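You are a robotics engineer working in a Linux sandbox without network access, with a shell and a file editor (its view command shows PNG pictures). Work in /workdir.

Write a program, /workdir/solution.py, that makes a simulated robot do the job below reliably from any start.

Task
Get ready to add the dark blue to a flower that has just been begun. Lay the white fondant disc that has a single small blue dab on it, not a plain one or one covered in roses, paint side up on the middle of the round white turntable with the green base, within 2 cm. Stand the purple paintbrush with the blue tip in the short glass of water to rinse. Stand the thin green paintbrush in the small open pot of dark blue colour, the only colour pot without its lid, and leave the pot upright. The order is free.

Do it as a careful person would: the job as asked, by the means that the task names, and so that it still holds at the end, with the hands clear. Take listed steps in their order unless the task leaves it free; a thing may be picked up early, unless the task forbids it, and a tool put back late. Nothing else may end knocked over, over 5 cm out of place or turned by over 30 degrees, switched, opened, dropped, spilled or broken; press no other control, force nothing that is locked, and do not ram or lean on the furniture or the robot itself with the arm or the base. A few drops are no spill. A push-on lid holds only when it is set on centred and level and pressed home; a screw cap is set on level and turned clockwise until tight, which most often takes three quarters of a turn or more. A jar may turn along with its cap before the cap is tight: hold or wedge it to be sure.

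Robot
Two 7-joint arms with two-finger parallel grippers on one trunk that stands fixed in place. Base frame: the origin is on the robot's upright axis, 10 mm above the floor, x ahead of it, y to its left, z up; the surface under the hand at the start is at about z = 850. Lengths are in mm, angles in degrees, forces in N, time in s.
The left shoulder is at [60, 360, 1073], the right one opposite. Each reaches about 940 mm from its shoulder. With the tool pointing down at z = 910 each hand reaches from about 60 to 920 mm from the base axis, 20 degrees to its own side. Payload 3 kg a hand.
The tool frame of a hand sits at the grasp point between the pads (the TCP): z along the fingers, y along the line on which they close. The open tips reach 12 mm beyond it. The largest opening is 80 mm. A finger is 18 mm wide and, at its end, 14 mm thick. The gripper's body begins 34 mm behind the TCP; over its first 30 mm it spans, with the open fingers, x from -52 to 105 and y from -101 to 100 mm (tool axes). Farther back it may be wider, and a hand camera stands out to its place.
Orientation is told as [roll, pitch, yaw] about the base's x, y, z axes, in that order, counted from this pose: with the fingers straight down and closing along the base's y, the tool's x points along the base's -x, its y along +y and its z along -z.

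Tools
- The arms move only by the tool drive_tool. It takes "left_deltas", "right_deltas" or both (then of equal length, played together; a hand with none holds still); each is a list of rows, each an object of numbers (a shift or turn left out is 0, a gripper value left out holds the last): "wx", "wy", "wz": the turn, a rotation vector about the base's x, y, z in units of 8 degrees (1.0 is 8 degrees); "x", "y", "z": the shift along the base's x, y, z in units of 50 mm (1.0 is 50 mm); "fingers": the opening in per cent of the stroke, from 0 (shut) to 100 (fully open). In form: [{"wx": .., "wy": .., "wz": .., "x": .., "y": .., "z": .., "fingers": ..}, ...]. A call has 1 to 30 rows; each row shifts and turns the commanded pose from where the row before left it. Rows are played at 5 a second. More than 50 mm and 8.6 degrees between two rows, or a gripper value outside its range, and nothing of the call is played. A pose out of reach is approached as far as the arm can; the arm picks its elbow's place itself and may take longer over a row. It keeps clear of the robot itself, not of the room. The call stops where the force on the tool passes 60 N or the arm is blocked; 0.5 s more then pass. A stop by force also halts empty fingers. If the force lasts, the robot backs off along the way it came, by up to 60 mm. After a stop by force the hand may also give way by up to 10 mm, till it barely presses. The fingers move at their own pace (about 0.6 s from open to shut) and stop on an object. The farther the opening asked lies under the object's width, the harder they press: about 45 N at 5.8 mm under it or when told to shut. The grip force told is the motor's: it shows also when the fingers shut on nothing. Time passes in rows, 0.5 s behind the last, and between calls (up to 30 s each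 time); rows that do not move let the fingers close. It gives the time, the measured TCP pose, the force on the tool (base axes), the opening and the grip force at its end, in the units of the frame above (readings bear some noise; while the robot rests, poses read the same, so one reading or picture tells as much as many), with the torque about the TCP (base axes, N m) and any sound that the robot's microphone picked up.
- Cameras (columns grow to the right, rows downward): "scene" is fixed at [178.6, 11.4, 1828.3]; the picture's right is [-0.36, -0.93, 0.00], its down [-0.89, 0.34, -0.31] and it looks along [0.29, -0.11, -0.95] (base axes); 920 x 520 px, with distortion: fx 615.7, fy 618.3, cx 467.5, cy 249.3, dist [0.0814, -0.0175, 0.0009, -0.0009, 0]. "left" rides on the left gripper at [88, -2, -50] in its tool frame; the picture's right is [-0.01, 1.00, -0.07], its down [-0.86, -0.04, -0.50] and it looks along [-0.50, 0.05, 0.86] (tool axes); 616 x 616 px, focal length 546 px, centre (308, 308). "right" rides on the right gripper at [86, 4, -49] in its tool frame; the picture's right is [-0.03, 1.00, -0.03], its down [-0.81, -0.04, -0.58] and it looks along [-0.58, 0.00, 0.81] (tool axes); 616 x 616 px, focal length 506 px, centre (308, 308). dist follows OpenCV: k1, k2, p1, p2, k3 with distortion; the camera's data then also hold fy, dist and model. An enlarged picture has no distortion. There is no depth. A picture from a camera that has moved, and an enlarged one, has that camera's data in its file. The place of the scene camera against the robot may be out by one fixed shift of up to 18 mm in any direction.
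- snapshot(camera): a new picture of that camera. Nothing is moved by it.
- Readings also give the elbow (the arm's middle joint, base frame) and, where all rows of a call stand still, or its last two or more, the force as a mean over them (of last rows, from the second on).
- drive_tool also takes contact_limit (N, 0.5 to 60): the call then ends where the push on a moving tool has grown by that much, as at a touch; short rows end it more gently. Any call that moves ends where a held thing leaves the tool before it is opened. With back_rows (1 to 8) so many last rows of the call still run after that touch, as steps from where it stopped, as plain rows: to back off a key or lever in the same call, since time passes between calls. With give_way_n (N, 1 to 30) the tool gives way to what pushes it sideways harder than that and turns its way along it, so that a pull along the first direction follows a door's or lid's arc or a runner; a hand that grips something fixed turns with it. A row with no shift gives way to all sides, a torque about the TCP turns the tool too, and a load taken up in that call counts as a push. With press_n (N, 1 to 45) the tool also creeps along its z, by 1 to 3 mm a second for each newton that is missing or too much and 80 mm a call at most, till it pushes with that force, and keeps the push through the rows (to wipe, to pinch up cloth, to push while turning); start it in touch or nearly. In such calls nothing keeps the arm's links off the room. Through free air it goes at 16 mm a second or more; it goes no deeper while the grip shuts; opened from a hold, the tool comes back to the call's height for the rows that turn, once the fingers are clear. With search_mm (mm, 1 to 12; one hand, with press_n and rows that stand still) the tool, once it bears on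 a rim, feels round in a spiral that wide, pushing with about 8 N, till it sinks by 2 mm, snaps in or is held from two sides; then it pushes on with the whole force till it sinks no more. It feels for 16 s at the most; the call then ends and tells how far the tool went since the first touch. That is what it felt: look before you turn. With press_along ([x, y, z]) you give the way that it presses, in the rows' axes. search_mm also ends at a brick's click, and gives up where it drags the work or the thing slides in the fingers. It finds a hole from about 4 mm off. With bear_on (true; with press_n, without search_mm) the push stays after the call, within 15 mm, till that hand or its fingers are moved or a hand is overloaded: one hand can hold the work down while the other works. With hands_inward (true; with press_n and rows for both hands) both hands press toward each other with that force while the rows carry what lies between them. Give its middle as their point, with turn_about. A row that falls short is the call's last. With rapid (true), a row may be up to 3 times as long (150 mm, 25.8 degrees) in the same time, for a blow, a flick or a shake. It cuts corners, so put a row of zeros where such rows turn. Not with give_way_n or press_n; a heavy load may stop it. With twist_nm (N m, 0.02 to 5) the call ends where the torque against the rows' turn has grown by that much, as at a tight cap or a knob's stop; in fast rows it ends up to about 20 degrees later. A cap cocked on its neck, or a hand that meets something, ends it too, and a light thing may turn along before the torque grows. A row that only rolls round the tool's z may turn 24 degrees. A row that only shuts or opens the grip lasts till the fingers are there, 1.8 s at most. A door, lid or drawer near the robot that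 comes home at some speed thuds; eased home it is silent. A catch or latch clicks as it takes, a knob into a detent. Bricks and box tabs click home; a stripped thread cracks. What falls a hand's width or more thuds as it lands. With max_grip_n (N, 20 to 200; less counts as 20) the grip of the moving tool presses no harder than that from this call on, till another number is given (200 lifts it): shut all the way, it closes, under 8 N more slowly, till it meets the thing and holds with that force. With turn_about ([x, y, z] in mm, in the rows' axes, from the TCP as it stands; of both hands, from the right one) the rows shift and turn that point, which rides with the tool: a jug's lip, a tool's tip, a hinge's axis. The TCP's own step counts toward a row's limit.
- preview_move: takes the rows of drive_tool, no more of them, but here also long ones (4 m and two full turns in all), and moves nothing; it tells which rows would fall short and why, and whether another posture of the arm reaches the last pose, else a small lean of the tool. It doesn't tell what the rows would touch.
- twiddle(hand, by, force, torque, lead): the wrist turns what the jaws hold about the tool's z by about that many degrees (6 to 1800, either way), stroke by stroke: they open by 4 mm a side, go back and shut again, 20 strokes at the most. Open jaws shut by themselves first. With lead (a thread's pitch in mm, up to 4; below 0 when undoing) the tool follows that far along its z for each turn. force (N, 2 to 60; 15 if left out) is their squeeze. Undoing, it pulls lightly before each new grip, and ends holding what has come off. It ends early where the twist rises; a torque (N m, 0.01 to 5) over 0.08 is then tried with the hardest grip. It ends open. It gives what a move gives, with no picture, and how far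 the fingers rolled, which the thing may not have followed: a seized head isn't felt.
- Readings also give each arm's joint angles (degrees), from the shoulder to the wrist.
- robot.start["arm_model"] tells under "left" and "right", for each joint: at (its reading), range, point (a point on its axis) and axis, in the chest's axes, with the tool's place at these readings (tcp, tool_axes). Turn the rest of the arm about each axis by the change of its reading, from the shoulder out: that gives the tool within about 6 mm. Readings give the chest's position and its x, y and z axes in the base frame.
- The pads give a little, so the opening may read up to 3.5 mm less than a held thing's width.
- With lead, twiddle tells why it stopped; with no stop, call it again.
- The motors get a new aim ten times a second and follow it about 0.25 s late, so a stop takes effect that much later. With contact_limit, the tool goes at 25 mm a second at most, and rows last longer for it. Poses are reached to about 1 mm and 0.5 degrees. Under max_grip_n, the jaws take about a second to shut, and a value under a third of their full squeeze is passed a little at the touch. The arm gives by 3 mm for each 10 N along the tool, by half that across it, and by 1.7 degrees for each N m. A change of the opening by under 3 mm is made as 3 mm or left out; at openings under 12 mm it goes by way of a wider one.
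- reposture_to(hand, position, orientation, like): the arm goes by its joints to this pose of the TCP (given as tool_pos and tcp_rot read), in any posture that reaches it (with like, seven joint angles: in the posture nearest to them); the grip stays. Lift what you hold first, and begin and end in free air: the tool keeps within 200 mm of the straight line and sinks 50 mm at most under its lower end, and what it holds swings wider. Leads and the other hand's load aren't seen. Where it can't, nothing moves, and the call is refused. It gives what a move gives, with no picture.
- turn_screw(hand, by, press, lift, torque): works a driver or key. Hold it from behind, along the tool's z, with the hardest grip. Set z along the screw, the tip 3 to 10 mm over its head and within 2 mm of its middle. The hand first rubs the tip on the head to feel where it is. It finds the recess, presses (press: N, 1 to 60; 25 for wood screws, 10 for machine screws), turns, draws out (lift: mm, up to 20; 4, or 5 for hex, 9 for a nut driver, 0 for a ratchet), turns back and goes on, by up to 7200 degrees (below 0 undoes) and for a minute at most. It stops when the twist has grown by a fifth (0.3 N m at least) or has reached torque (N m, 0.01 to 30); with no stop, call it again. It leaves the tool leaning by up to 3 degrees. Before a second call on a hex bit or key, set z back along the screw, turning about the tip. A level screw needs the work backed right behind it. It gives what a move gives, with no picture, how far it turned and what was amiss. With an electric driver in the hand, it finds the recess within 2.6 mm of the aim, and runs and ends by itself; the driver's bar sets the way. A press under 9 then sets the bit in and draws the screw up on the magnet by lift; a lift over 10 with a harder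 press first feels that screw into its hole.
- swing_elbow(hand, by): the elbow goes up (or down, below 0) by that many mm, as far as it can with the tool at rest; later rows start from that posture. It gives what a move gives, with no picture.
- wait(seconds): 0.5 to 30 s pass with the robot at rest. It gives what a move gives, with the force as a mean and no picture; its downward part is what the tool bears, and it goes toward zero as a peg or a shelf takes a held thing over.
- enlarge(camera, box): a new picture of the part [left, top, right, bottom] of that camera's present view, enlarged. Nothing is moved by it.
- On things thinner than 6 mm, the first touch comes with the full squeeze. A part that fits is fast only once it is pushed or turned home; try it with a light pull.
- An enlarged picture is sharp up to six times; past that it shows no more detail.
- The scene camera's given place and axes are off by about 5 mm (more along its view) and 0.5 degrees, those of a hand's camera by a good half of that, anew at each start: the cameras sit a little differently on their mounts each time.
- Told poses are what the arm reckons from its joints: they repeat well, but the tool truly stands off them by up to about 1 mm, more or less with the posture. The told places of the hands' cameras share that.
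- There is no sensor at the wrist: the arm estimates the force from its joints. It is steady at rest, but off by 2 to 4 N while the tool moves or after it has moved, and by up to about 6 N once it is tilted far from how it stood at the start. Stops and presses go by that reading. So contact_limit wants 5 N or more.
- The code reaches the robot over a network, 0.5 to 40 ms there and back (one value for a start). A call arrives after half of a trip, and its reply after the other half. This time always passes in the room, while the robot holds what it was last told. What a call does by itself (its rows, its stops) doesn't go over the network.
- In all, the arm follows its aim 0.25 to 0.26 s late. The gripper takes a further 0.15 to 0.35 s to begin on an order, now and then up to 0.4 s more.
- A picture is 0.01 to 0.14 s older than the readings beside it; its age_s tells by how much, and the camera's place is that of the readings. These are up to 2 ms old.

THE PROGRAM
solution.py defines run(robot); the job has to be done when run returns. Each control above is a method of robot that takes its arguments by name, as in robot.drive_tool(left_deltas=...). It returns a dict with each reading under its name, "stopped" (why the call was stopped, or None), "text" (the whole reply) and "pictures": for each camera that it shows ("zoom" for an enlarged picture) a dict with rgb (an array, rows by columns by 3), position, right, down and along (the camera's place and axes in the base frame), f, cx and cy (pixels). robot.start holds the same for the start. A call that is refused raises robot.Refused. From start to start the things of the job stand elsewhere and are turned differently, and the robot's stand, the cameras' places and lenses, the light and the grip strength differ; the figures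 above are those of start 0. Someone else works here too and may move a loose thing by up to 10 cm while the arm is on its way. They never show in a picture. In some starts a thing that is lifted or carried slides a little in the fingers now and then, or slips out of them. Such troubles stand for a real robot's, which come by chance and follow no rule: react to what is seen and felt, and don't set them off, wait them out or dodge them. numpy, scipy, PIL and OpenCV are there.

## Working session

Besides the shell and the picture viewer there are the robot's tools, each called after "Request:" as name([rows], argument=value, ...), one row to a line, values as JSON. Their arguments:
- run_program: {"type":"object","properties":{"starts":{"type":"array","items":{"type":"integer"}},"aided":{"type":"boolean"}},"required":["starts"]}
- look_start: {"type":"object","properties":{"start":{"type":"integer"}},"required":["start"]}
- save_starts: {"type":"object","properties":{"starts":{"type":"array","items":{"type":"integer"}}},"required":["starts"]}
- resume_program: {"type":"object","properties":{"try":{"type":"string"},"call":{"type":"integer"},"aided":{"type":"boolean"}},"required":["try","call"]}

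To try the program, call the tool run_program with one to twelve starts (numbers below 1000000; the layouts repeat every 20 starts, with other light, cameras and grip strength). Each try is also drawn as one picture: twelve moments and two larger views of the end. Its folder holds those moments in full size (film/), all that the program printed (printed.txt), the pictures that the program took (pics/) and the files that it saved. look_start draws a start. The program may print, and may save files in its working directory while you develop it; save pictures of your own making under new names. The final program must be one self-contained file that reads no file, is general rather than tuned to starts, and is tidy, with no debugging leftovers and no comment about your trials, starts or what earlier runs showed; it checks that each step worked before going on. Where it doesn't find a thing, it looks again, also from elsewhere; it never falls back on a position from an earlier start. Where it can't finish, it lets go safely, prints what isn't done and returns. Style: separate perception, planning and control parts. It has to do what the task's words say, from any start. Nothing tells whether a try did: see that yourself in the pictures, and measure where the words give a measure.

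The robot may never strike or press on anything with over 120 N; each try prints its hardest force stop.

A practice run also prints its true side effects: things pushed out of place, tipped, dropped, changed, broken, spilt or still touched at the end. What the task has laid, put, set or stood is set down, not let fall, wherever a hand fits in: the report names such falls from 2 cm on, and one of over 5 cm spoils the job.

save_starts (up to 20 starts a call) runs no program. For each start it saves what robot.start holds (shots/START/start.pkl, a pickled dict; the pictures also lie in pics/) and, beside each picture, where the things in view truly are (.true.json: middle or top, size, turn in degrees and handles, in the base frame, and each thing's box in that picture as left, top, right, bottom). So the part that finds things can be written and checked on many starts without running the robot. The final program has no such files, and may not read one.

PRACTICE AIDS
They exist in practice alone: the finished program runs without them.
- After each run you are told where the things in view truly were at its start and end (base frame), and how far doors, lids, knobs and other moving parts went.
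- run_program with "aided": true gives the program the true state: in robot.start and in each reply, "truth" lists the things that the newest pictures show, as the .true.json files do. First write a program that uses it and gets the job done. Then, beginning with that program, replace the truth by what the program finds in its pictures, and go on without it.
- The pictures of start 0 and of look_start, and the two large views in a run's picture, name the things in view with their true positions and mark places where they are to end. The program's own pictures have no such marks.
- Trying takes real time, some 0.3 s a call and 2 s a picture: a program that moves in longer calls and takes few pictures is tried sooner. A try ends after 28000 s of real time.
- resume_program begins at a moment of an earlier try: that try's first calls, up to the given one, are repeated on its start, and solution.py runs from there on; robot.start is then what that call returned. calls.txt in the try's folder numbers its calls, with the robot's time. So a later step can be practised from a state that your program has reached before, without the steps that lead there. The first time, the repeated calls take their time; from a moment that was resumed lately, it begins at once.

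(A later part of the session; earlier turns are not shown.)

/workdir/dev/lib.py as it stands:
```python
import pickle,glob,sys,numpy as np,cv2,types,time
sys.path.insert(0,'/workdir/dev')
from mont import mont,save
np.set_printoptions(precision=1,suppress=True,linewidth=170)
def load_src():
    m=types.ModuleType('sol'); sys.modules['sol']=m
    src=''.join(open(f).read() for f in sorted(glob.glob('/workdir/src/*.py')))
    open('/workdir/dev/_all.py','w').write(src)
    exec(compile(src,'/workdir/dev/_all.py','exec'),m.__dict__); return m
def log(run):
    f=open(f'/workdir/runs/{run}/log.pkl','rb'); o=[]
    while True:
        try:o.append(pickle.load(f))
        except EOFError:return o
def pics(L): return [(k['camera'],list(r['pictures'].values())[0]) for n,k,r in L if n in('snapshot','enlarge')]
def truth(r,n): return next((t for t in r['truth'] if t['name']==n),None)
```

```bash
cd /workdir && cat src/50_plan.py && cat src/15_things.py
```

```text
@dataclass
class Layout:
    """What is known of the table: the job's things by kind, other things, and unnamed relief."""
    table_z: float = ROUGH_TABLE_Z
    things: dict = field(default_factory=dict)
    others: list = field(default_factory=list)
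    clutter: np.ndarray = field(default_factory=lambda: np.zeros((0, 3)))
    bare: np.ndarray = field(default_factory=lambda: np.zeros((0, 3)))
    failed_grasps: list = field(default_factory=list)

    def balls(self, without=()):
        things = [thing for kind, thing in self.things.items() if kind not in without] + self.others
        return np.concatenate([np.zeros((0, 4))] + [thing.balls() for thing in things])

    def with_support(self, thing):
        """The thing's kind, and the turntable if it lies on that."""
        return (thing.kind, TURNTABLE) if thing.foot_z > self.table_z + 30 else (thing.kind,)

    def set_relief(self, raised, bare):
        for thing in self.things.values():
            if isinstance(thing, Round) and thing.kind is not DISC:
                raised = raised[level_gap(raised, thing.centre) > thing.kind.girth + 20]
        self.clutter, self.bare = raised, bare


@dataclass
class Choice:
    """A pose for one hand and what it costs; with it, where the thing concerned will then be."""
    cost: float
    hand: str
    pose: Pose
    outcome: object = None


def cheapest(choices):
    return min((c for c in choices if c and np.isfinite(c.cost)), key=lambda choice: choice.cost, default=None)


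def shortfall(room, wanted, least):
    """Nothing with the wanted room, 1 with none, and infinite under the least."""
    return np.where(room < least, np.inf, np.maximum(1 - room / wanted, 0) ** 2)


def room_between(these, those):
    """The least gap between each set of balls in a stack and one other set."""
    if not these.shape[-2] or not len(those):
        return np.full(these.shape[:-2], np.inf)
    flat = these.reshape(-1, 4)
    gaps = (distance.cdist(flat[:, :3], those[:, :3]) - those[:, 3]).min(1) - flat[:, 3]
    return gaps.reshape(these.shape[:-1]).min(-1)


def room_for_boxes(poses, boxes, balls):
    """For each pose, the least gap between boxes in its frame and a set of balls."""
    boxes = np.array(boxes, float)
    middles, halves = boxes.mean(2)[:, None], np.ptp(boxes, axis=2)[:, None] / 2
    bounds = boxes[..., 0].min(0) - 45, boxes[..., 1].max(0) + 45
    room = []
    for pose in poses:
        local = pose.to_local(balls[:, :3])
        near = ((local + balls[:, 3:] > bounds[0]) & (local - balls[:, 3:] < bounds[1])).all(1)
        beyond = np.abs(local[near] - middles) - halves
        gaps = np.linalg.norm(np.maximum(beyond, 0), axis=2) + np.minimum(beyond.max(2), 0) - balls[near, 3]
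        room.append(gaps.min(initial=45.0))
    return np.array(room)


def grasp_pose(point, support_z, yaw, pitch):
    """Fingertips on the support round a point.  Pitch leans the hand so that its camera's side rises."""
    ahead = -heading(yaw)
    axes = axes_from(ahead * cos(pitch) + UP * sin(pitch), ahead * sin(pitch) - UP * cos(pitch))
    corner = np.clip(-pitch / 30, -1, 1) * (FINGER_HALF_WIDTH - 2)
    pad = axes @ [corner, 0, FINGER_REACH - 2]
    return Pose(at_height(point - pad, support_z + FINGER_REACH * cos(pitch) + FINGER_HALF_WIDTH * abs(sin(pitch))), axes)


def camera_pose(target, reach, yaw, slant):
    along = heading(yaw) * sin(slant) - UP * cos(slant)
    return Pose(target - reach * along, axes_from(heading(yaw + 90), along))


def standing_brush(kind, vessel, towards, lean, off_centre, over_floor=0.0):
    """A brush in a vessel, leaning towards a bearing and passing the mouth that far off its centre."""
    way = -(UP * cos(lean) + heading(towards) * sin(lean))
    depth = vessel.kind.height - vessel.kind.floor - over_floor
    tip = vessel.centre + off_centre * heading(towards) + way * depth / cos(lean)
    return Brush(kind, tip - kind.head * way, way)


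class Planner:
    """Chooses poses and ways by reach and by the room they leave."""

    BRUSH_OPENING = 18.0
    # A brush goes into a vessel by stages: (lean, distance off centre at the mouth, height of the tip over the bottom).
    # In the low pot it has to be let go just as it will rest, or it topples out over the rim.
    STAGES = {POT: ((20, 1.5, 46), (22, 1.5, 7), (35, POT.rest, 0)),
              GLASS: ((25, 14, 84), (25, 14, 50), (25, 14, 1.5))}
    RESTING_LEAN = 37.0
    HOVER = 55.0
    SKIM = 25.0
    RELAY_COST = 3.0
    SURVEY = ((520, 230, 470, 0, 16), (560, 130, 440, -85, 30), (620, 170, 430, -160, 8), (520, -40, 450, -40, 14))

    def __init__(self, arms, mounts, upper_sight, layout):
        self.arms, self.mounts, self.upper_sight, self.layout = arms, mounts, upper_sight, layout

    # ---- fixed poses

    def rest(self, hand):
        return Pose(self.arms[hand].shoulder + [240, 0, 160], TOOL_DOWN)

    def survey(self, hand, variant=0):
        """High views of the hand's half of the table and of the middle, from several sides."""
        side = self.arms[hand].side
        shift = 70 * heading(120.0 * variant) if variant else np.zeros(3)
        poses = [camera_pose(np.array([x, side * y, self.layout.table_z]) + shift, reach, side * yaw, slant)
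                 @ self.mounts[hand].inverse() for x, y, reach, yaw, slant in self.SURVEY]
        return [pose for pose, slack in zip(poses, self.arms[hand].solve(poses)[1]) if slack > 0]

    # ---- costs

    def robot_balls(self, hand):
        """The other arm at rest, and both arms' columns."""
        other = HANDS[1 - HANDS.index(hand)]
        spots = [(0, -60, -60), (0, 60, -60), (0, 0, -30), (90, 0, -70), (0, 0, -150), (0, 0, -240),
                 (90, -70, -210), (90, 70, -210), (220, 0, -210)]
        columns = [arm.shoulder - drop * UP for arm in self.arms.values() for drop in (0, 110, 220)]
        return np.concatenate([as_balls(self.rest(other).to_base(spots), 85), as_balls(np.array(columns), 95)])

    def rooms(self, hand, poses, opening, held=None, without=()):
        """Per pose: slack in the joints, and room at the fingers, the body, the wrist and the held thing."""
        joints, slack = self.arms[hand].solve(poses)
        balls = np.concatenate([self.layout.balls(without), self.robot_balls(hand)])
        wrists = []
        for pose, points in zip(poses, joints):
            back = pose.to_base([(0, 0, -180), (0, 0, -245)])
            hinge = 70 * unit(np.cross(pose.axes[:, 2], points[5] - back[0]))
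            forearm = points[5] + 0.3 * (points[3] - points[5])
            wrists.append(as_balls(np.vstack([back, points[5] + hinge, points[5] - hinge, forearm]), (52, 52, 62, 62, 70)))
        wrists = np.array(wrists)
        corners = np.concatenate([box_corners(box) for box in HAND_BODY])
        lowest = np.array([pose.to_base(corners)[:, 2].min() for pose in poses])
        outermost = np.maximum(np.abs(wrists[..., 1]) - WORK_AREA.y[1], wrists[..., 0] - WORK_AREA.x[1]) + wrists[..., 3]
        loads = np.array([held.carried(pose).balls() if held else np.zeros((0, 4)) for pose in poses])
        return {"slack": slack,
                "fingers": room_for_boxes(poses, finger_boxes(opening), balls),
                "body": np.minimum(room_for_boxes(poses, HAND_BODY, balls), lowest - self.layout.table_z),
                "wrist": np.minimum(room_between(wrists, balls), -outermost.max(1)),
                "load": room_between(loads, balls)}

    def costs(self, hand, poses, opening, held=None, without=()):
        room = self.rooms(hand, poses, opening, held, without)
        unnamed = room_for_boxes(poses, list(HAND_BODY) + finger_boxes(opening), as_balls(self.layout.clutter, 0))
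        return (2 * shortfall(room["slack"], 25, 2) + 6 * shortfall(room["fingers"], 14, 1.5)
                + 6 * shortfall(room["body"], 20, 4) + 4 * shortfall(room["wrist"], 40, 0)
                + 6 * shortfall(room["load"], 25, 8) + 5 * shortfall(np.maximum(unnamed, -5), 10, -np.inf))

    def standing_costs(self, hand, poses, opening, without):
        """The costs of poses that are reached from straight above."""
        stages = [pose.shifted(rise * UP) for rise in (0, 20, self.HOVER, 110) for pose in poses]
        return self.costs(hand, stages, opening, without=without).reshape(4, -1).max(0)

    def turn_costs(self, hand, start, poses):
        arm = self.arms[hand]
        yaws = arm.attitude(np.array([pose.origin for pose in poses]), np.array([pose.axes for pose in poses]))[1]
        return np.abs(yaws - arm.attitude(start.origin, start.axes)[1]) / 400

    # ---- looking

    def look(self, hand, start, target, opening, held=None, unlike=()):
        """A close view of a point, past what the hand holds and from another side than earlier views."""
        poses, costs = [], []
        reaches = (200, 270) if isinstance(held, Brush) else (270, 340)
        tall = self.layout.balls()
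        tall = tall[(tall[:, 2] > target[2] + 10) & (level_gap(tall, target) > 45)]
        for yaw, slant, reach in itertools.product(range(0, 360, 20), (14, 24, 34), reaches):
            camera = camera_pose(target, reach, yaw, slant)
            if held:
                camera.axes = camera.axes @ turn([0, 14, 0] if isinstance(held, Brush) else [-11, 0, 0])
            sight = as_balls(np.linspace(target, camera.origin, 14), 25)
            likeness = sum(np.exp(-np.linalg.norm(camera.origin - eye) / 80) for eye in unlike)
            poses.append(camera @ self.mounts[hand].inverse())
            costs.append(slant / 100 + reach / 250 + 2 * likeness + 0.5 * (room_between(sight, tall) < 0))
        costs = costs + self.costs(hand, poses, opening, held) + self.turn_costs(hand, start, poses)
        return cheapest(Choice(cost, hand, pose) for cost, pose in zip(costs, poses))

    # ---- ways

    def way(self, hand, start, end, opening, held=None):
        """Up, across and down: the lowest way that is clear, and that takes no load over a vessel."""
        arm = self.arms[hand]
        vessels = [thing for kind, thing in self.layout.things.items() if held and kind in (GLASS, POT)]
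        sideways = np.cross(UP, heading(bearing(end.origin - start.origin)))
        heights = (85 if held.kind is DISC else 115, 125, 160, 210, 260) if held else (180, 230, 290)
        options = []
        for height, detour in itertools.product(heights, (0, 90, -90, 160, -160)):
            top = [Pose(at_height(pose.origin, max(pose.origin[2], self.layout.table_z + height)), pose.axes)
                   for pose in (start, end)]
            if detour:
                top.insert(1, arm.between(*top, [0.5])[0].shifted(detour * sideways))
            poses = [pose for a, b in zip(top, top[1:]) for pose in arm.between(a, b, np.linspace(0, 1, 16))]
            room = {part: gaps.min() for part, gaps in self.rooms(hand, poses, opening, held).items()}
            cost = 10 * (room.pop("slack") < 0) + 10 * shortfall(min(room.values()), 18, -np.inf)
            for vessel in vessels:
                gaps = level_gap([held.carried(pose).centre for pose in poses], vessel.centre)
                cost += gaps.min() < min(vessel.kind.girth + 45, gaps[0] - 5, gaps[-1] - 5)
            options.append((cost + 0.02 * len(options), top + [end]))
            if cost < 0.02:
                break
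        return min(options, key=lambda option: option[0])[1]

    # ---- taking

    def opening_for(self, kind):
        return FULL_OPENING if kind is DISC else self.BRUSH_OPENING

    def sight_margins(self, hand, held):
        """By what angles a held brush's collar and tip lie inside the hand's own view."""
        seen = self.mounts[hand].to_local([held.collar, held.tip])
        return self.upper_sight[hand] + np.degrees(np.arctan2(seen[:, 1], seen[:, 2]))

    def disc_grasps(self, disc, any_way):
        for yaw, pitch in itertools.product(range(0, 360, 6), (0, -12, 15, 30, 42) if any_way else (0, -12, 15)):
            yield abs(pitch) / 10, grasp_pose(disc.centre, disc.foot_z, yaw, pitch)

    def brush_grasps(self, hand, brush, any_way):
        """Grasps of the handle that keep the collar in view, or, just to move the brush, whatever holds it."""
        pitches = (-18, -8, 5, 15, 22, 30, 36, 44)
        if any_way:
            places = [(from_tip, -1) for from_tip in range(66, 144, 11)] + [(from_tip, 1) for from_tip in range(32, 122, 11)]
            for (from_tip, sense), pitch in itertools.product(places, pitches):
                yield (abs(pitch - 15) / 40 + abs(from_tip - 76) / 60,
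                       grasp_pose(brush.point(from_tip), brush.foot_z, bearing(sense * brush.way), pitch))
            return
        for from_tip, pitch in itertools.product(range(74, 130, 6), pitches):
            pose = grasp_pose(brush.point(from_tip), brush.foot_z, bearing(-brush.way), pitch)
            collar_margin, tip_margin = self.sight_margins(hand, brush.carried(pose.inverse()))
            yield (abs(pitch - 30) / 40 + abs(from_tip - 92) / 60 + shortfall(collar_margin, 8, 3)
                   + np.clip(-tip_margin / 20, 0, 0.3), pose)

    def grasps(self, hand, thing, any_way):
        """The clear ways for that hand to take the thing, the cheapest first.  Those like a failed one cost more."""
        options = self.disc_grasps(thing, any_way) if thing.kind is DISC else self.brush_grasps(hand, thing, any_way)
        costs, poses = zip(*options)
        costs = costs + self.standing_costs(hand, poses, self.opening_for(thing.kind), self.layout.with_support(thing))
        for failed in self.layout.failed_grasps:
            costs += [1.5 * np.exp(-np.linalg.norm([*turn_between(failed.axes, pose.axes), *(failed.origin - pose.origin)]) / 25)
                      for pose in poses]
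        return [Choice(costs[index], hand, poses[index]) for index in np.argsort(costs) if np.isfinite(costs[index])]

    def grasp_to_deliver(self, thing):
        """The cheapest grasp, counted together with the delivery that follows it."""
        best = None
        for hand in HANDS:
            tried = []
            for grasp in self.grasps(hand, thing, any_way=False):
                held = thing.carried(grasp.pose.inverse())
                if best and grasp.cost + 0.2 > best.cost:
                    break
                if any(np.allclose(held.centre, centre, atol=0.1) for centre in tried):
                    continue
                tried.append(held.centre)
                put = self.delivery(hand, grasp.pose, held)
                if put:
                    best = cheapest([best, Choice(grasp.cost + put.cost, hand, grasp.pose, put.outcome)])
        return best

    def grasp_for(self, thing):
        """A grasp that allows the delivery, or, where that is too tight, one to move the thing: it has no outcome."""
        direct = self.grasp_to_deliver(thing)
        if direct and direct.cost < self.RELAY_COST:
            return direct
        loose = cheapest(grasp for hand in HANDS for grasp in self.grasps(hand, thing, any_way=True)[:1])
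        aside = loose and self.set_aside(loose.hand, loose.pose, thing.carried(loose.pose.inverse()))
        onward = aside and self.grasp_to_deliver(aside.outcome)
        return cheapest([direct, onward and replace(loose, cost=loose.cost + onward.cost + self.RELAY_COST)])

    # ---- putting

    def laid(self, grasp, held, spot, support_z, step):
        """Poses that lay the held thing on a spot as it lay when taken, but for a turn about the upright."""
        lying = held.carried(grasp)
        centre = at_height(spot, lying.centre[2] - lying.foot_z + support_z)
        turned = [turn(UP * angle) @ grasp.axes for angle in range(0, 360, step)]
        return [Pose(centre - axes @ held.centre, axes) for axes in turned]

    def delivery(self, hand, grasp, held):
        """The pose in which to let go of the held thing at its destination."""
        place = self.layout.things[DESTINATION[held.kind]]
        if isinstance(held, Brush):
            return self.insertion(hand, grasp, held, place)
        poses = self.laid(grasp, held, place.centre, place.centre[2], 15)
        costs = self.standing_costs(hand, poses, FULL_OPENING, (DISC, TURNTABLE)) + self.turn_costs(hand, grasp, poses)
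        return cheapest(Choice(cost, hand, pose, held.carried(pose)) for cost, pose in zip(costs, poses))

    def inserted(self, held, vessel, towards):
        """The poses for the stages of a held brush, from over the vessel's mouth down to its bottom."""
        poses = []
        for lean, off_centre, over_floor in self.STAGES[vessel.kind]:
            brush = standing_brush(held.kind, vessel, towards, lean, off_centre, over_floor)
            wanted = axes_from(brush.way, heading(towards) * cos(lean) - UP * sin(lean))
            axes = wanted @ axes_from(held.way, unit(np.cross(held.way, [0, 1, 0]))).T
            poses.append(Pose(brush.tip - axes @ held.tip, axes))
        return poses

    def insertion(self, hand, grasp, held, vessel):
        """The best bearing for the brush to lean to: clear for the hand, and out of the way afterwards."""
        bearings = range(0, 360, 20)
        stages = list(zip(*(self.inserted(held, vessel, towards) for towards in bearings)))
        down = stages[-1]
        poses = [pose for stage in stages for pose in stage] + [pose.backed(self.HOVER) for pose in down]
        costs = self.costs(hand, poses, self.BRUSH_OPENING, without=(held.kind,)).reshape(-1, len(down)).max(0)
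        resting = [standing_brush(held.kind, vessel, towards, self.RESTING_LEAN, vessel.kind.rest) for towards in bearings]
        shafts = np.array([brush.balls()[6:] for brush in resting])
        costs += 3 * shortfall(room_between(shafts, self.layout.balls((held.kind, vessel.kind))), 40, 0)
        costs += self.turn_costs(hand, grasp, down)
        for kind, thing in self.layout.things.items():
            if kind not in (held.kind, vessel.kind, DISC, TURNTABLE):
                costs += 1.5 * shortfall(level_gap(shafts[:, -1], thing.centre), 220, 0)
        return cheapest(Choice(cost, hand, pose, brush) for cost, pose, brush in zip(costs, down, resting))

    def set_aside(self, hand, grasp, held):
        """A pose in which to lay the held thing on bare table, roomy and in easy reach of both arms."""
        layout = self.layout
        spots = Grid((380, 660), (-240, 240), 20).points(layout.table_z).reshape(-1, 3)
        crowd = np.concatenate([layout.balls((held.kind,))[:, :3], layout.clutter, [[0, 0, 0]]])
        room = distance.cdist(spots[:, :2], crowd[:, :2]).min(1)
        bareness = (distance.cdist(spots, layout.bare) < 60).sum(1)
        spot_costs = 4 * shortfall(room, 160, 45) + level_gap(spots, (470, 0)) / 200 + shortfall(bareness, 150, 20)
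        choices = []
        for index in np.argsort(spot_costs)[:12:3]:
            poses = self.laid(grasp, held, spots[index], layout.table_z, 30)
            lying = [held.carried(pose) for pose in poses]
            gaps = room_between(np.array([thing.balls() for thing in lying]) * [1, 1, 0, 1], as_balls(crowd * [1, 1, 0], 0))
            costs = (spot_costs[index] + 3 * shortfall(gaps, 80, 8) + self.turn_costs(hand, grasp, poses)
                     + self.standing_costs(hand, poses, self.opening_for(held.kind), (held.kind,)))
            choices += [Choice(cost, hand, pose, thing) for cost, pose, thing in zip(costs, poses, lying)]
        return cheapest(choices)

    def brush_order(self, kinds):
        """The order in which the first brush, once it stands, hinders the second least."""
        def cost(order):
            layout = replace(self.layout, things=dict(self.layout.things))
            planner, total = Planner(self.arms, self.mounts, self.upper_sight, layout), 0.0
            for kind in order:
                known = kind in layout.things and DESTINATION[kind] in layout.things
                choice = known and planner.grasp_for(layout.things[kind])
                total += choice.cost if choice else 20.0
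                if choice and choice.outcome:
                    layout.things[kind] = choice.outcome
            return total

        return list(min(itertools.permutations(kinds), key=cost)) if len(kinds) > 1 else list(kinds)


# =============================================================================
# The things of the job
# =============================================================================

@dataclass(frozen=True)
class RoundKind:
    name: str
    radius: float        # of the circle that shows at its top
    height: float
    girth: float         # its largest radius
    floor: float = 0.0   # of a vessel: the height of its bottom inside
    rest: float = 0.0    # of a vessel: how far off centre a brush that leans on the rim passes the mouth


@dataclass(frozen=True)
class BrushKind:
    name: str
    hue: float           # the direction of the handle's tint (see View.tint)
    bristle_hue: float
    head: float          # the length of ferrule and bristles
    ferrule: float = 27.3
    handle: float = 114.5


BLUE, ORANGE = 142.0, -58.0
DISC = RoundKind("dabbed disc", 34.5, 4.0, 35.5)
PLAIN_DISC = replace(DISC, name="other disc")
TURNTABLE = RoundKind("turntable", 79.0, 50.0, 80.0)
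GLASS = RoundKind("water glass", 33.7, 80.0, 35.5, floor=8.0, rest=28.0)
POT = RoundKind("open colour pot", 13.5, 36.0, 18.0, floor=2.0, rest=8.2)
PURPLE_BRUSH = BrushKind("purple brush", 43.0, BLUE, 35.0)
GREEN_BRUSH = BrushKind("green brush", -154.0, ORANGE, 38.0)
OTHER_BRUSHES = (BrushKind("pink brush", 18.0, ORANGE, 44.0), BrushKind("orange brush", ORANGE, ORANGE, 40.0))
BRUSH_RADIUS = 3.7
FONDANT_GIVE = 5.0
TALL = (GLASS, POT, TURNTABLE)
DESTINATION = {DISC: TURNTABLE, PURPLE_BRUSH: GLASS, GREEN_BRUSH: POT}


@dataclass
class Round:
    """A round thing, told by the middle of its top."""
    kind: RoundKind
    centre: np.ndarray
    score: float = 1.0

    @property
    def foot_z(self):
        return self.centre[2] - self.kind.height

    def carried(self, pose):
        return replace(self, centre=pose.to_base(self.centre))

    def shifted(self, shift):
        return replace(self, centre=self.centre + shift)

    def same_as(self, other, within):
        return level_gap(self.centre, other.centre) < within

    def balls(self):
        """Its top and wall as rows of x, y, z, radius."""
        circles = [(self.kind.girth, depth) for depth in np.arange(0, self.kind.height, 16)]
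        circles += [(radius, 0) for radius in np.arange(self.kind.girth - 16, 0, -16)]
        return as_balls(np.concatenate([ring_points(self.centre - depth * UP, radius, int(radius * 0.7) + 3)[:, 0]
                                        for radius, depth in circles]), 0.5)


@dataclass
class Brush:
    """A brush, told by its collar (where handle and ferrule meet) and the way to its tip."""
    kind: BrushKind
    collar: np.ndarray
    way: np.ndarray
    score: float = 1.0

    def point(self, from_tip):
        return self.collar + np.multiply.outer(self.kind.head - np.asarray(from_tip), self.way)

    @property
    def length(self):
        return self.kind.head + self.kind.handle

    @property
    def tip(self):
        return self.point(0)

    @property
    def centre(self):
        return self.point(self.length / 2)

    @property
    def foot_z(self):
        return self.centre[2] - BRUSH_RADIUS

    def carried(self, pose):
        return replace(self, collar=pose.to_base(self.collar), way=pose.axes @ self.way)

    def shifted(self, shift):
        return replace(self, collar=self.collar + shift)

    def same_as(self, other, within):
        return level_gap(self.centre, other.centre) < within and self.way @ other.way > 0.9

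    def balls(self):
        return as_balls(self.point(np.linspace(0, self.length, 20)), BRUSH_RADIUS)
```

```bash
cd /workdir && cat dev/exp_grip2.py dev/exp_grip5.py dev/grips.py dev/bexp.sh dev/tracer.py dev/recorder.py; ls runs | tail -50
```

```text
WS=(64,)
def run(robot):
    J=Job(robot);R=J.rig;J.survey();P=J.planner;Lo=J.layout
    def near(c):
        ts=[t for t in R.reading['truth'] if 'topper' in t['name'] and level_gap(t['centre'],c)<30]
        return ts[0] if ts else None
    def st(s=None): return f"{R.opening(J.hand)}/{R.grip_force(J.hand)}{'!' if s else ''}"
    discs=[Lo.things.pop(DISC)]+[o for o in Lo.others if o.kind is PLAIN_DISC][:1]
    Lo.others.append(discs[0]);n=0
    for d in discs:
        Lo.others=[o for o in Lo.others if o is not d];used=[];D=replace(d,kind=DISC)
        while len(used)<5:
            gs=sorted((g for h in HANDS for g in P.grasps(h,D,False) if g.pose.axes[2,2]<-.99 and g.cost<3),key=lambda g:g.cost+(g.hand!=J.hand))
            gs=[g for g in gs if all(abs(wrap(2*(bearing(g.pose.axes[:,1])-u)))>60 for u in used)]
            if not gs:break
            g=gs[0].pose;H=gs[0].hand;used.append(bearing(g.axes[:,1]));J.use(H)
            try:
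                J.travel(g.shifted(55*UP));t=near(D.centre)
                if not t or level_gap(t['centre'],D.centre)>5:print('moved');break
                o=J.offset_in_sight(D);D=D.shifted(o);g=g.shifted(o)
                J.move(g.shifted(4*UP),speed=25,guarded=True);R.touch_down(H,g.origin[2]);R.nudge_up(H,-.8)
                g=J.pose;w=WS[n%len(WS)];n+=1
                t0=R.reading['clock'];s=R.drive(H,[{'fingers':w/.8}],max_grip_n=20);a=st(s)+f"@{R.reading['clock']-t0:.1f}";s=R.drive(H,[{}]);b=st(s)
                print(f"  # y{(used[-1]-t['yaw'])%180:.0f} {a} {b}",end=' ')
                c0=g.to_local(near(D.centre)['centre'])
                J.move(g.shifted(20*UP),speed=30)
                J.move(g.shifted(80*UP),g.shifted(20*UP),g.shifted(80*UP),g.shifted(14*UP),speed=120)
                t=near(D.centre);print('|',round((J.pose.to_local(t['centre'])-c0)[2]),t['tilt'])
                J.move(g.shifted(4*UP),speed=20,guarded=True);R.touch_down(H,g.origin[2]);R.nudge_up(H,.6)
            except Trouble as e:print('  # | FAIL',str(e)[:20],st())
            R.release(H,80);J.move(J.pose.shifted(55*UP));t=near(D.centre)
            if not t:break
            D=replace(D,centre=at_height(np.array(t['centre']),D.centre[2]))
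        Lo.others.append(D)
    J.use(None)

def run(robot):
    R=Rig(robot);H=min(HANDS,key=lambda h:R.pose(h).origin[2])
    def go(rows,**o):
        t=R.reading['clock'];s=R.drive(H,rows,**o)
        return f"{R.opening(H)}/{R.grip_force(H):.0f}{'!' if s else ''}@{R.reading['clock']-t:.1f}"
    F=lambda w:{'fingers':w/.8}
    for w in (67,65,64.5,64):
        print('  #',w,end=': ')
        for _ in range(7 if w<67 else 2):
            a=go([F(w)],max_grip_n=20);b=go([{}]);print(a+(f",{b}" if abs(float(a.split('/')[0])-float(b.split('/')[0]))>.25 else ''),end='  ');go([F(80)])
        print()
    go([{'z':.5}]*3)
from lib import *
import os
for d in sorted(sum((glob.glob(f'/workdir/runs/{a}*') for a in sys.argv[1:]),[])):
    run=d.split('/')[-1]
    if not os.path.exists(d+'/log.pkl'): continue
    L=log(run);o=[];size=None;on=0;pc=0
    for i,(n,k,r) in enumerate(L):
        t=truth(r,'part-painted topper') if r.get('truth') else None
        if t and not size:size=t['size']
        if n=='drive_tool':
            h='left' if 'left_deltas' in k else 'right'
            f=[round(x['fingers']*.8,1) for x in k[h+'_deltas'] if 'fingers' in x]
            w,g=r[h+'_gripper_width'],r[h+'_finger_force']
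            if f and 55<f[-1]<79:on=3
            if on:
                o.append(f"{'#%d>%s'%(i,f[-1]) if f else ''}({w},{g}{'!' if r['stopped'] else ''} {r['clock']-pc:.1f}s)");on-=1
        pc=r.get('clock',pc)
    if o:print(run[:3]+run[9:],size and size[:2],*o[:26])
cd /workdir; cat src/*.py dev/$1 > solution.py; printf "\n_state={'n':0,'clock':0}\n" >> solution.py; cat dev/recorder.py >> solution.py


def _short(x):
    if isinstance(x, Choice): return f'Choice({x.cost:.2f},{x.hand},{_short(x.pose)},{bool(x.outcome)})'
    if isinstance(x, Pose):
        l, y = lean_and_yaw(x.axes); return f'P{x.origin.round(1).tolist()} tilt{np.linalg.norm(l):.0f} yaw{y:.0f}'
    if isinstance(x, Round): return f'{x.kind.name}{x.centre.round(1).tolist()} s{x.score:.2f}'
    if isinstance(x, Brush): return f'{x.kind.name}{x.centre.round(1).tolist()} way{x.way.round(2).tolist()} s{x.score:.2f}'
    if isinstance(x, (RoundKind, BrushKind)): return x.name
    if isinstance(x, Trace): return f'Trace({x.slide},{x.ferrule})'
    if isinstance(x, Hold): return f'Hold({_short(x.thing)} tip{getattr(x.thing,"tip",x.thing.centre).round(1).tolist()})'
    if isinstance(x, (np.ndarray, float)): return str(np.round(x, 1).tolist())
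    if isinstance(x, (list, tuple)): return '[' + ','.join(_short(i) for i in x) + ']'
    return str(x) if x is None or isinstance(x, (str, int, bool, np.bool_)) else ''
_state = {'n': 0, 'clock': 0}
def _traced(name, f):
    def g(*a, **k):
        try: r = f(*a, **k)
        except Trouble as e:
            print(f"  #{_state['n']} {_state['clock']} {name} RAISED {str(e)[:150]}"); raise
        print(f"  #{_state['n']} {_state['clock']} {name}({' '.join(_short(i) for i in a[1:2])[:14]}) -> {_short(r)}"); return r
    return g
for _n in 'locate choose_grasp offset_in_sight grip_disc grip_brush trace_in_hand choose_delivery check_rim is_done set_aside let_go survey'.split():
    if hasattr(Job, _n): setattr(Job, _n, _traced(_n, getattr(Job, _n)))
find_standing_brush = _traced('standing', find_standing_brush)
_fr = fit_ring
def fit_ring(view, kind, centre, reach=3.0, least_seen=0.55):
    r = _fr(view, kind, centre, reach, least_seen)
    if least_seen < 0.5: print(f"  #{_state['n']}   ring {kind.name} {r and ((r.centre - centre)[:2].round(1).tolist(), round(float(r.score), 2))}")
    return r
_work = Job.work
def _w(self):
    try: _work(self)
    except Exception:
        import traceback, sys; traceback.print_exc(file=sys.stdout); raise
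Job.work = _w


class _Recorder:
    def __init__(self, robot):
        self._r = robot; self.Refused = robot.Refused; self.start = robot.start
        self._f = open('log.pkl', 'wb'); self._put('start', {}, robot.start)
    def _put(self, name, k, r):
        import pickle
        pickle.dump((name, k, r), self._f); self._f.flush()
    def __getattr__(self, name):
        def call(**k):
            r = getattr(self._r, name)(**k); self._put(name, k, r); _state['n'] += 1; _state['clock'] = r.get('clock', _state['clock']); return r
        return call
_run = run
def run(robot):
    import contextlib, traceback
    with open('out.txt', 'w') as f, contextlib.redirect_stdout(f):
        try: _run(_Recorder(robot))
        except Exception: traceback.print_exc(file=f)
    print(''.join(l[:160] for l in open('out.txt') if not l.startswith('  #'))[-700:])
013_start10
013_start11
013_start12
013_start4
013_start5
013_start7
013_start8
013_start9
014_start13
014_start14
014_start15
014_start16
014_start18
014_start19
014_start20
014_start21
014_start8
015_start10
015_start14
015_start5
015_start9
016_start10
016_start14
016_start19
016_start9
017_start19
018_start10
018_start19
018_start5
019_start10
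020_start5
021_start10
022_start0
022_start14
022_start19
022_start21
022_start5
023_start10
023_start13
023_start19
023_start21
023_start33
023_start39
024_start24
024_start25
024_start27
024_start28
024_start30
024_start32
025_start27
```

```bash
cd /workdir/dev && python grips.py 008 012 013 014 | cut -c1-420; cat exp_grip.py | head -40; for s in 10 14 5 9; do echo == $s; grep '#' ../runs/015_start$s/out.txt | cut -c1-300; done
```

```text
0081 [68.0, 70.0] #33>71.3(71.0,0.0 1.6s) #34>66.8(67.2,0.4 6.1s) #35>69.0(70.2,0.1 1.3s) #36>64.5(64.8,2.6 1.7s) #37>67.8(67.8,0.0 1.3s) #38>63.3(64.0,3.6 1.5s) (64.0,3.8 1.7s) (64.0,4.0 5.2s)
0082 [68.0, 70.0] #34>71.3(71.0,0.1 1.8s) #35>66.8(65.7,7.4! 1.2s) (65.7,6.8 1.7s) (65.7,7.6 4.2s)
0083 [68.0, 70.0] #33>71.3(71.0,0.1 1.5s) #34>66.8(66.3,4.8! 1.1s) (66.3,4.9 1.7s) (66.4,4.6 5.7s)
0084 [68.0, 70.0] #43>71.3(70.9,0.1 1.6s) #44>66.8(67.0,0.6 1.5s) #45>69.1(69.8,0.0 1.3s) #46>64.6(64.8,6.9! 1.4s) (64.4,6.6 1.7s) (64.4,6.2 6.2s)
0085 [68.0, 70.0] #33>71.3(71.1,0.1 1.6s) #34>66.8(66.9,0.1 2.1s) #35>68.8(69.9,0.0 1.3s) #36>64.3(62.7,3.2 1.6s) #37>67.9(67.5,0.0 1.5s) #38>63.5(62.1,4.2! 1.1s) (62.1,4.5 1.7s) (62.1,4.4 6.2s)
0086 [68.0, 70.0] #33>71.3(71.0,0.0 1.7s) #34>66.8(64.6,8.0! 1.1s) (67.5,0.0 1.7s) (67.5,0.0 2.3s) #58>71.3(71.5,0.0 1.5s) #59>66.8(67.2,3.3 1.5s) #60>70.5(70.2,0.0 1.3s) #61>66.0(64.6,12.5! 1.3s) (64.6,12.9 1.7s) (64.6,11.6 4.5s)
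01217 [68.0, 70.0] #33>67.5(67.6,3.7 1.0s) (67.6,3.2! 0.5s) #35>76.6(76.6,0.1 0.9s) #36>66.6(67.8,3.3 1.1s) (67.8,3.8 0.8s) (67.8,3.5 1.7s)
0122 [68.0, 70.0] #34>67.5(66.6,4.4! 1.2s) (66.6,5.1 0.7s) (66.6,4.5 1.8s)
0123 [68.0, 70.0] #41>67.5(68.0,0.1 0.9s) (68.0,0.1 0.7s) #43>75.5(76.0,0.1 0.9s) #44>65.5(64.5,4.3 1.1s) (64.5,3.8 0.7s) (64.4,3.7 1.7s)
0124 [68.0, 70.0] #41>67.5(66.6,5.3 0.9s) (66.6,5.3 0.8s) (66.6,5.7 1.7s)
0125 [68.0, 70.0] #33>67.5(68.1,0.1 1.1s) (68.1,0.0 0.7s) #35>75.5(75.9,0.0 0.9s) #36>65.5(64.8,3.6! 1.2s) (64.8,4.4 0.7s) (64.8,4.1 1.8s)
0126 [68.0, 70.0] #33>67.5(66.1,3.9 1.4s) (66.1,4.3 0.7s) (66.1,4.2 1.7s)
01310 [68.0, 70.0] #33>67.5(68.0,0.1 1.1s) (68.0,0.1 0.7s) #35>75.5(76.0,0.0 0.9s) #36>65.5(62.5,27.8! 1.2s) (63.2,29.5 1.5s) (65.8,0.1 1.7s) #51>67.5(67.9,0.0 1.1s) (67.9,0.0 0.8s) #53>75.5(75.8,0.0 1.1s) #54>65.5(62.5,27.8! 1.2s) (66.0,2.9 1.2s) #56>74.5(74.1,0.0 1.1s) #57>64.5(65.4,5.5 1.1s) (65.5,6.0 0.7s) (65.5,6.1 1.8s)
01311 [68.0, 70.0] #33>67.5(66.4,2.5 1.1s) (66.4,2.9 0.8s) #35>76.5(76.4,0.2 0.9s) #36>66.5(66.9,1.6 1.1s) (66.9,2.2 0.7s) #38>75.0(75.0,0.1 1.1s) #39>65.0(65.8,3.8 1.0s) (65.8,3.3 0.7s) #41>74.2(73.9,0.1 0.9s) #42>64.2(65.2,5.2 0.9s) (65.2,5.5 0.7s) (65.2,5.2 1.7s)
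01312 [68.0, 70.0] #34>67.5(66.0,4.7 1.3s) (66.0,4.2 0.7s) (66.0,4.3 1.7s)
0134 [68.0, 70.0] #33>67.5(68.0,0.3 1.0s) (68.0,0.3 0.7s) #35>75.5(76.0,0.0 0.9s) #36>65.5(65.2,6.3! 1.1s) (65.2,6.2 0.7s) (65.2,6.2 1.8s)
0135 [68.0, 70.0] #33>67.5(68.1,0.3 1.0s) (68.1,0.1 0.8s) #35>75.5(75.9,0.1 0.9s) #36>65.5(64.8,4.3! 1.1s) (64.8,4.2 0.8s) (64.8,4.3 1.7s)
0137 [68.0, 70.0] #33>67.5(67.0,4.3! 1.1s) (67.0,4.3 0.8s) (67.0,4.0 1.7s)
0139 [68.0, 70.0] #33>67.5(66.1,3.4 1.4s) (66.1,3.1 0.7s) #35>76.5(77.0,0.2 1.1s) #36>66.5(67.0,1.3 2.0s) (63.6,2.9 1.2s) #38>75.5(76.0,0.1 0.8s) #39>65.5(65.8,4.0 0.9s) (65.8,4.1 0.7s) (65.8,3.2 1.7s) #55>67.5(67.6,0.4 1.0s) (67.6,0.4 0.7s) #57>75.5(75.6,0.0 1.1s) #58>65.5(66.2,2.0 1.1s) (66.2,1.8 0.8s) #60>73.9(74.2,0.1 0.9s) #61>63.9(61.6,23.6! 1.6s) (64.1,1.5 1.3s) #63>72.2(72.2,0.0 1.1s) #64>62.2(63.5,6.9 0.9s) 
01414 [68.0, 70.0] #33>67.5(68.1,0.1 1.2s) (68.1,0.1 0.7s) #35>75.5(75.8,0.1 1.2s) #36>65.5(61.4,18.1! 1.4s) (65.5,1.0 0.7s) (65.5,1.3 0.8s) #39>73.7(73.6,0.0 1.1s) #40>63.7(64.4,3.5 1.1s) (64.4,2.8 0.8s) #42>72.5(72.5,0.0 0.9s) #43>62.6(63.6,4.4 1.2s) (63.6,4.5 0.7s) (63.6,5.0 1.7s)
01415 [68.0, 70.0] #33>67.5(68.0,0.1 1.0s) (68.0,0.1 0.7s) #35>75.5(76.0,0.1 1.2s) #36>65.5(65.5,3.5! 1.3s) (65.5,3.8 0.8s) (65.5,4.2 1.7s)
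01416 [68.0, 70.0] #33>67.5(68.2,0.4 2.2s) (64.7,2.9 1.4s) (67.9,1.8 0.7s) #37>76.2(75.8,0.0 1.1s) #38>66.2(67.0,4.0 1.0s) (67.0,3.4 0.7s) #40>75.5(75.0,0.1 1.1s) #41>65.5(66.6,4.7 0.9s) (66.6,5.3 0.7s) (66.6,5.2 1.7s)
01418 [68.0, 70.0] #33>67.5(66.9,3.5! 1.2s) (66.9,3.4 0.7s) #35>76.7(77.0,0.0 1.2s) #36>66.7(66.7,3.8! 1.3s) (66.7,3.5 0.8s) (66.7,3.5 1.7s)
01419 [68.0, 70.0] #43>67.5(66.6,3.9 1.2s) (66.4,3.3 0.7s) #45>76.7(76.5,0.0 1.2s) #46>66.7(67.0,1.8 1.1s) (67.0,2.4 0.8s) #48>75.4(75.0,0.0 0.9s) #49>65.4(66.1,4.2 1.1s) (66.1,4.2 0.8s) (66.1,3.8 1.7s) #64>67.5(68.0,0.0 1.0s) (68.0,0.0 0.8s) #66>75.5(76.0,0.0 1.1s) #67>65.5(65.8,0.2 1.9s) (65.8,0.8 0.7s) #69>73.5(73.8,0.1 1.2s) #70>63.5(59.0,19.6! 1.4s) (63.8,0.6 0.7s) (63.8,0.6 0.8s) #73>71.5(71.8,0.0 0.9s) #74>61.
01420 [68.0, 70.0] #34>67.5(67.2,7.0! 1.2s) (67.2,7.0 0.7s) (67.2,7.2 1.7s)
01421 [68.0, 70.0] #33>67.5(68.1,0.0 1.1s) (68.1,0.0 0.8s) #35>75.5(75.8,0.0 0.9s) #36>65.5(64.8,7.9 1.3s) (64.8,7.3 0.7s) (64.8,7.5 1.7s)
0148 [68.0, 70.0] #34>67.5(65.8,3.0 1.3s) (65.8,3.5 0.7s) (65.8,4.2 1.8s)

def T(J,n): return next((t for t in J.rig.reading['truth'] if t['name']==n),None)
def run(robot):
    J=Job(robot);P=J.planner;R=J.rig;H='right';N='part-painted topper'
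    for hand in ('left','right'):J.use(hand)
    def see():
        J.travel(P.rest(H))
        R.reading['truth']=robot.snapshot(camera='scene')['truth']
    def op(w):
        t=R.reading['clock'];s=R.drive(H,[{'fingers':w/.8}]);a=f"{R.opening(H)}/{R.grip_force(H)}{'!' if s else ''}";dt=R.reading['clock']-t
        R.reading=robot.wait(seconds=.8)
        if R.grip_force(H)>.4 or dt>1.4 or s:print(f"{w:g}>{a},{dt:.1f}s>{R.opening(H)}/{R.grip_force(H)}",end='  ')
    see();z=J.layout.table_z=T(J,N)['foot_top_z'][0]
    for i,yaw in enumerate((0,90,30,120,60,150,15,105)):
        d=T(J,N);g=grasp_pose(np.array(d['centre']),z,yaw-60,0)
        R.set_opening(H,80);J.travel(g.shifted(40*UP));J.move(g.shifted(12*UP),speed=20)
        d=T(J,N)
        if not d or level_gap(d['centre'],g.origin)>3:see();continue
        try:
            J.move(g.shifted(4*UP),speed=20,guarded=True);R.touch_down(H,g.origin[2])
        except Trouble:continue
        z0=J.pose.origin[2];R.nudge_up(H,(.4,1.2)[(i+i//2)%2])
        print(f'  # y{yaw} up{J.pose.origin[2]-z0:.1f}',end=' ')
        for w in (70,69,68,67,66,65):
            R.set_opening(H,w+10);op(w)
            if R.grip_force(H)>2:break
        g=J.pose;c0=g.to_local(T(J,N)['centre'])
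        try:
            J.move(g.shifted(20*UP),speed=30);J.move(g.shifted(115*UP),g.shifted(115*UP+[0,-150,0]),g.shifted(115*UP),g.shifted(14*UP),speed=120)
            t=T(J,N);print('| end',(J.pose.to_local(t['centre'])-c0).round().tolist(),t['tilt'],R.grip_force(H))
            J.move(g.shifted(3*UP),speed=20);R.touch_down(H,z0)
        except Trouble as e:print('| LOST',str(e)[:50],(g.to_local(T(J,N)['centre'])-c0).round().tolist())
        R.release(H,80)
== 10
  # y0 up0.1 67>67.2/1.0,1.1s>67.2/0.9  66>62.7/28.0!,1.3s>66.6/2.9  | LOST stopped in row 20 (right hand): the held thing lef [-37.0, 33.0, -2.0]
  # y90 up1.0 69>69.2/1.3,1.1s>69.2/1.2  68>67.3/6.2!,1.1s>67.3/6.1  | end [-1.0, 0.0, -0.0] 0 6.2
  # y30 up1.1 67>67.2/0.7,1.1s>67.2/1.0  66>62.7/27.5!,1.2s>66.6/2.5  | LOST stopped in row 7 (right hand): the held thing left [-5.0, 6.0, -2.0]
  # y120 up0.0 69>69.0/0.7,1.1s>69.0/1.0  68>68.4/1.8,1.2s>68.4/1.8  67>64.4/28.8!,1.2s>67.9/3.8  | LOST stopped in row 20 (right hand): the held thing lef [38.0, -21.0, -8.0]
  # y60 up0.0 69>69.3/1.3,0.9s>69.3/0.8  68>67.7/6.2!,1.3s>67.7/6.4  | end [-0.0, 0.0, 0.0] 0 6.1
  # y150 up1.1 68>67.9/0.6,1.5s>67.9/0.2  67>67.2/1.9,1.1s>67.2/2.0  66>62.9/28.3!,1.1s>66.7/3.7  | end [-1.0, -0.0, -0.0] 0 3.2
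  # y15 up1.0 67>67.0/1.1,0.9s>67.0/0.9  66>66.4/2.3,1.1s>66.4/1.9  65>65.3/6.5,1.3s>65.3/6.6  | end [0.0, 1.0, 0.0] 0 6.6
  # y105 up0.0 69>69.2/0.8,1.1s>69.2/0.7  68>64.5/27.2!,1.5s>68.4/2.9  | LOST stopped in row 2 (right hand): the held thing left [0.0, 0.0, -2.0]
== 14
  # y0 up0.1 68>66.6/6.0,1.1s>66.2/5.6  | end [0.0, 0.0, -0.0] 0 5.7
  # y90 up1.1 67>67.3/0.1,0.9s>67.0/0.9  66>64.8/8.0,1.1s>64.4/5.6  | end [-0.0, -0.0, -0.0] 0 5.4
  # y30 up0.9 67>67.3/0.8,1.1s>67.3/1.4  66>61.4/16.8!,1.3s>66.2/1.2  65>64.4/3.5,0.9s>64.4/3.9  | end [0.0, 0.0, -0.0] 0 3.5
  # y120 up0.1 68>66.6/6.2,1.1s>66.6/5.4  | end [-1.0, -0.0, -0.0] 0 6.0
  # y60 up0.0 | end [-0.0, -1.0, 14.0] 0 0.0
  # y150 up1.1 68>68.5/0.4,0.9s>68.1/0.9  67>62.5/18.7!,1.2s>67.3/0.7  65>65.1/2.4,1.1s>65.1/2.4  | end [0.0, -0.0, -0.0] 0 2.5
  # y15 up1.0 66>66.2/0.7,1.2s>66.2/0.7  65>64.4/8.6,1.0s>65.5/0.9  | LOST stopped in row 3 (right hand): the held thing left [0.0, 1.0, -0.0]
  # y105 up0.0 65>64.4/3.4!,1.3s>64.4/4.2  | end [0.0, 0.0, 0.0] 0 3.9
== 5
  # y0 up0.0 67>67.2/0.4,1.0s>67.2/0.8  66>65.7/0.0,1.7s>65.7/0.1  | end [-0.0, 0.0, 14.0] 0 0.0
  # y30 up0.9 | end [1.0, 0.0, 14.0] 0 0.1
  # y60 up0.0 68>67.8/0.3,1.2s>67.8/0.5  67>66.9/1.4,1.1s>66.9/1.3  66>66.3/1.9,1.2s>66.3/2.0  65>64.5/5.1!,1.2s>64.5/5.0  | end [-1.0, 1.0, 0.0] 0 5.3
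== 9
```

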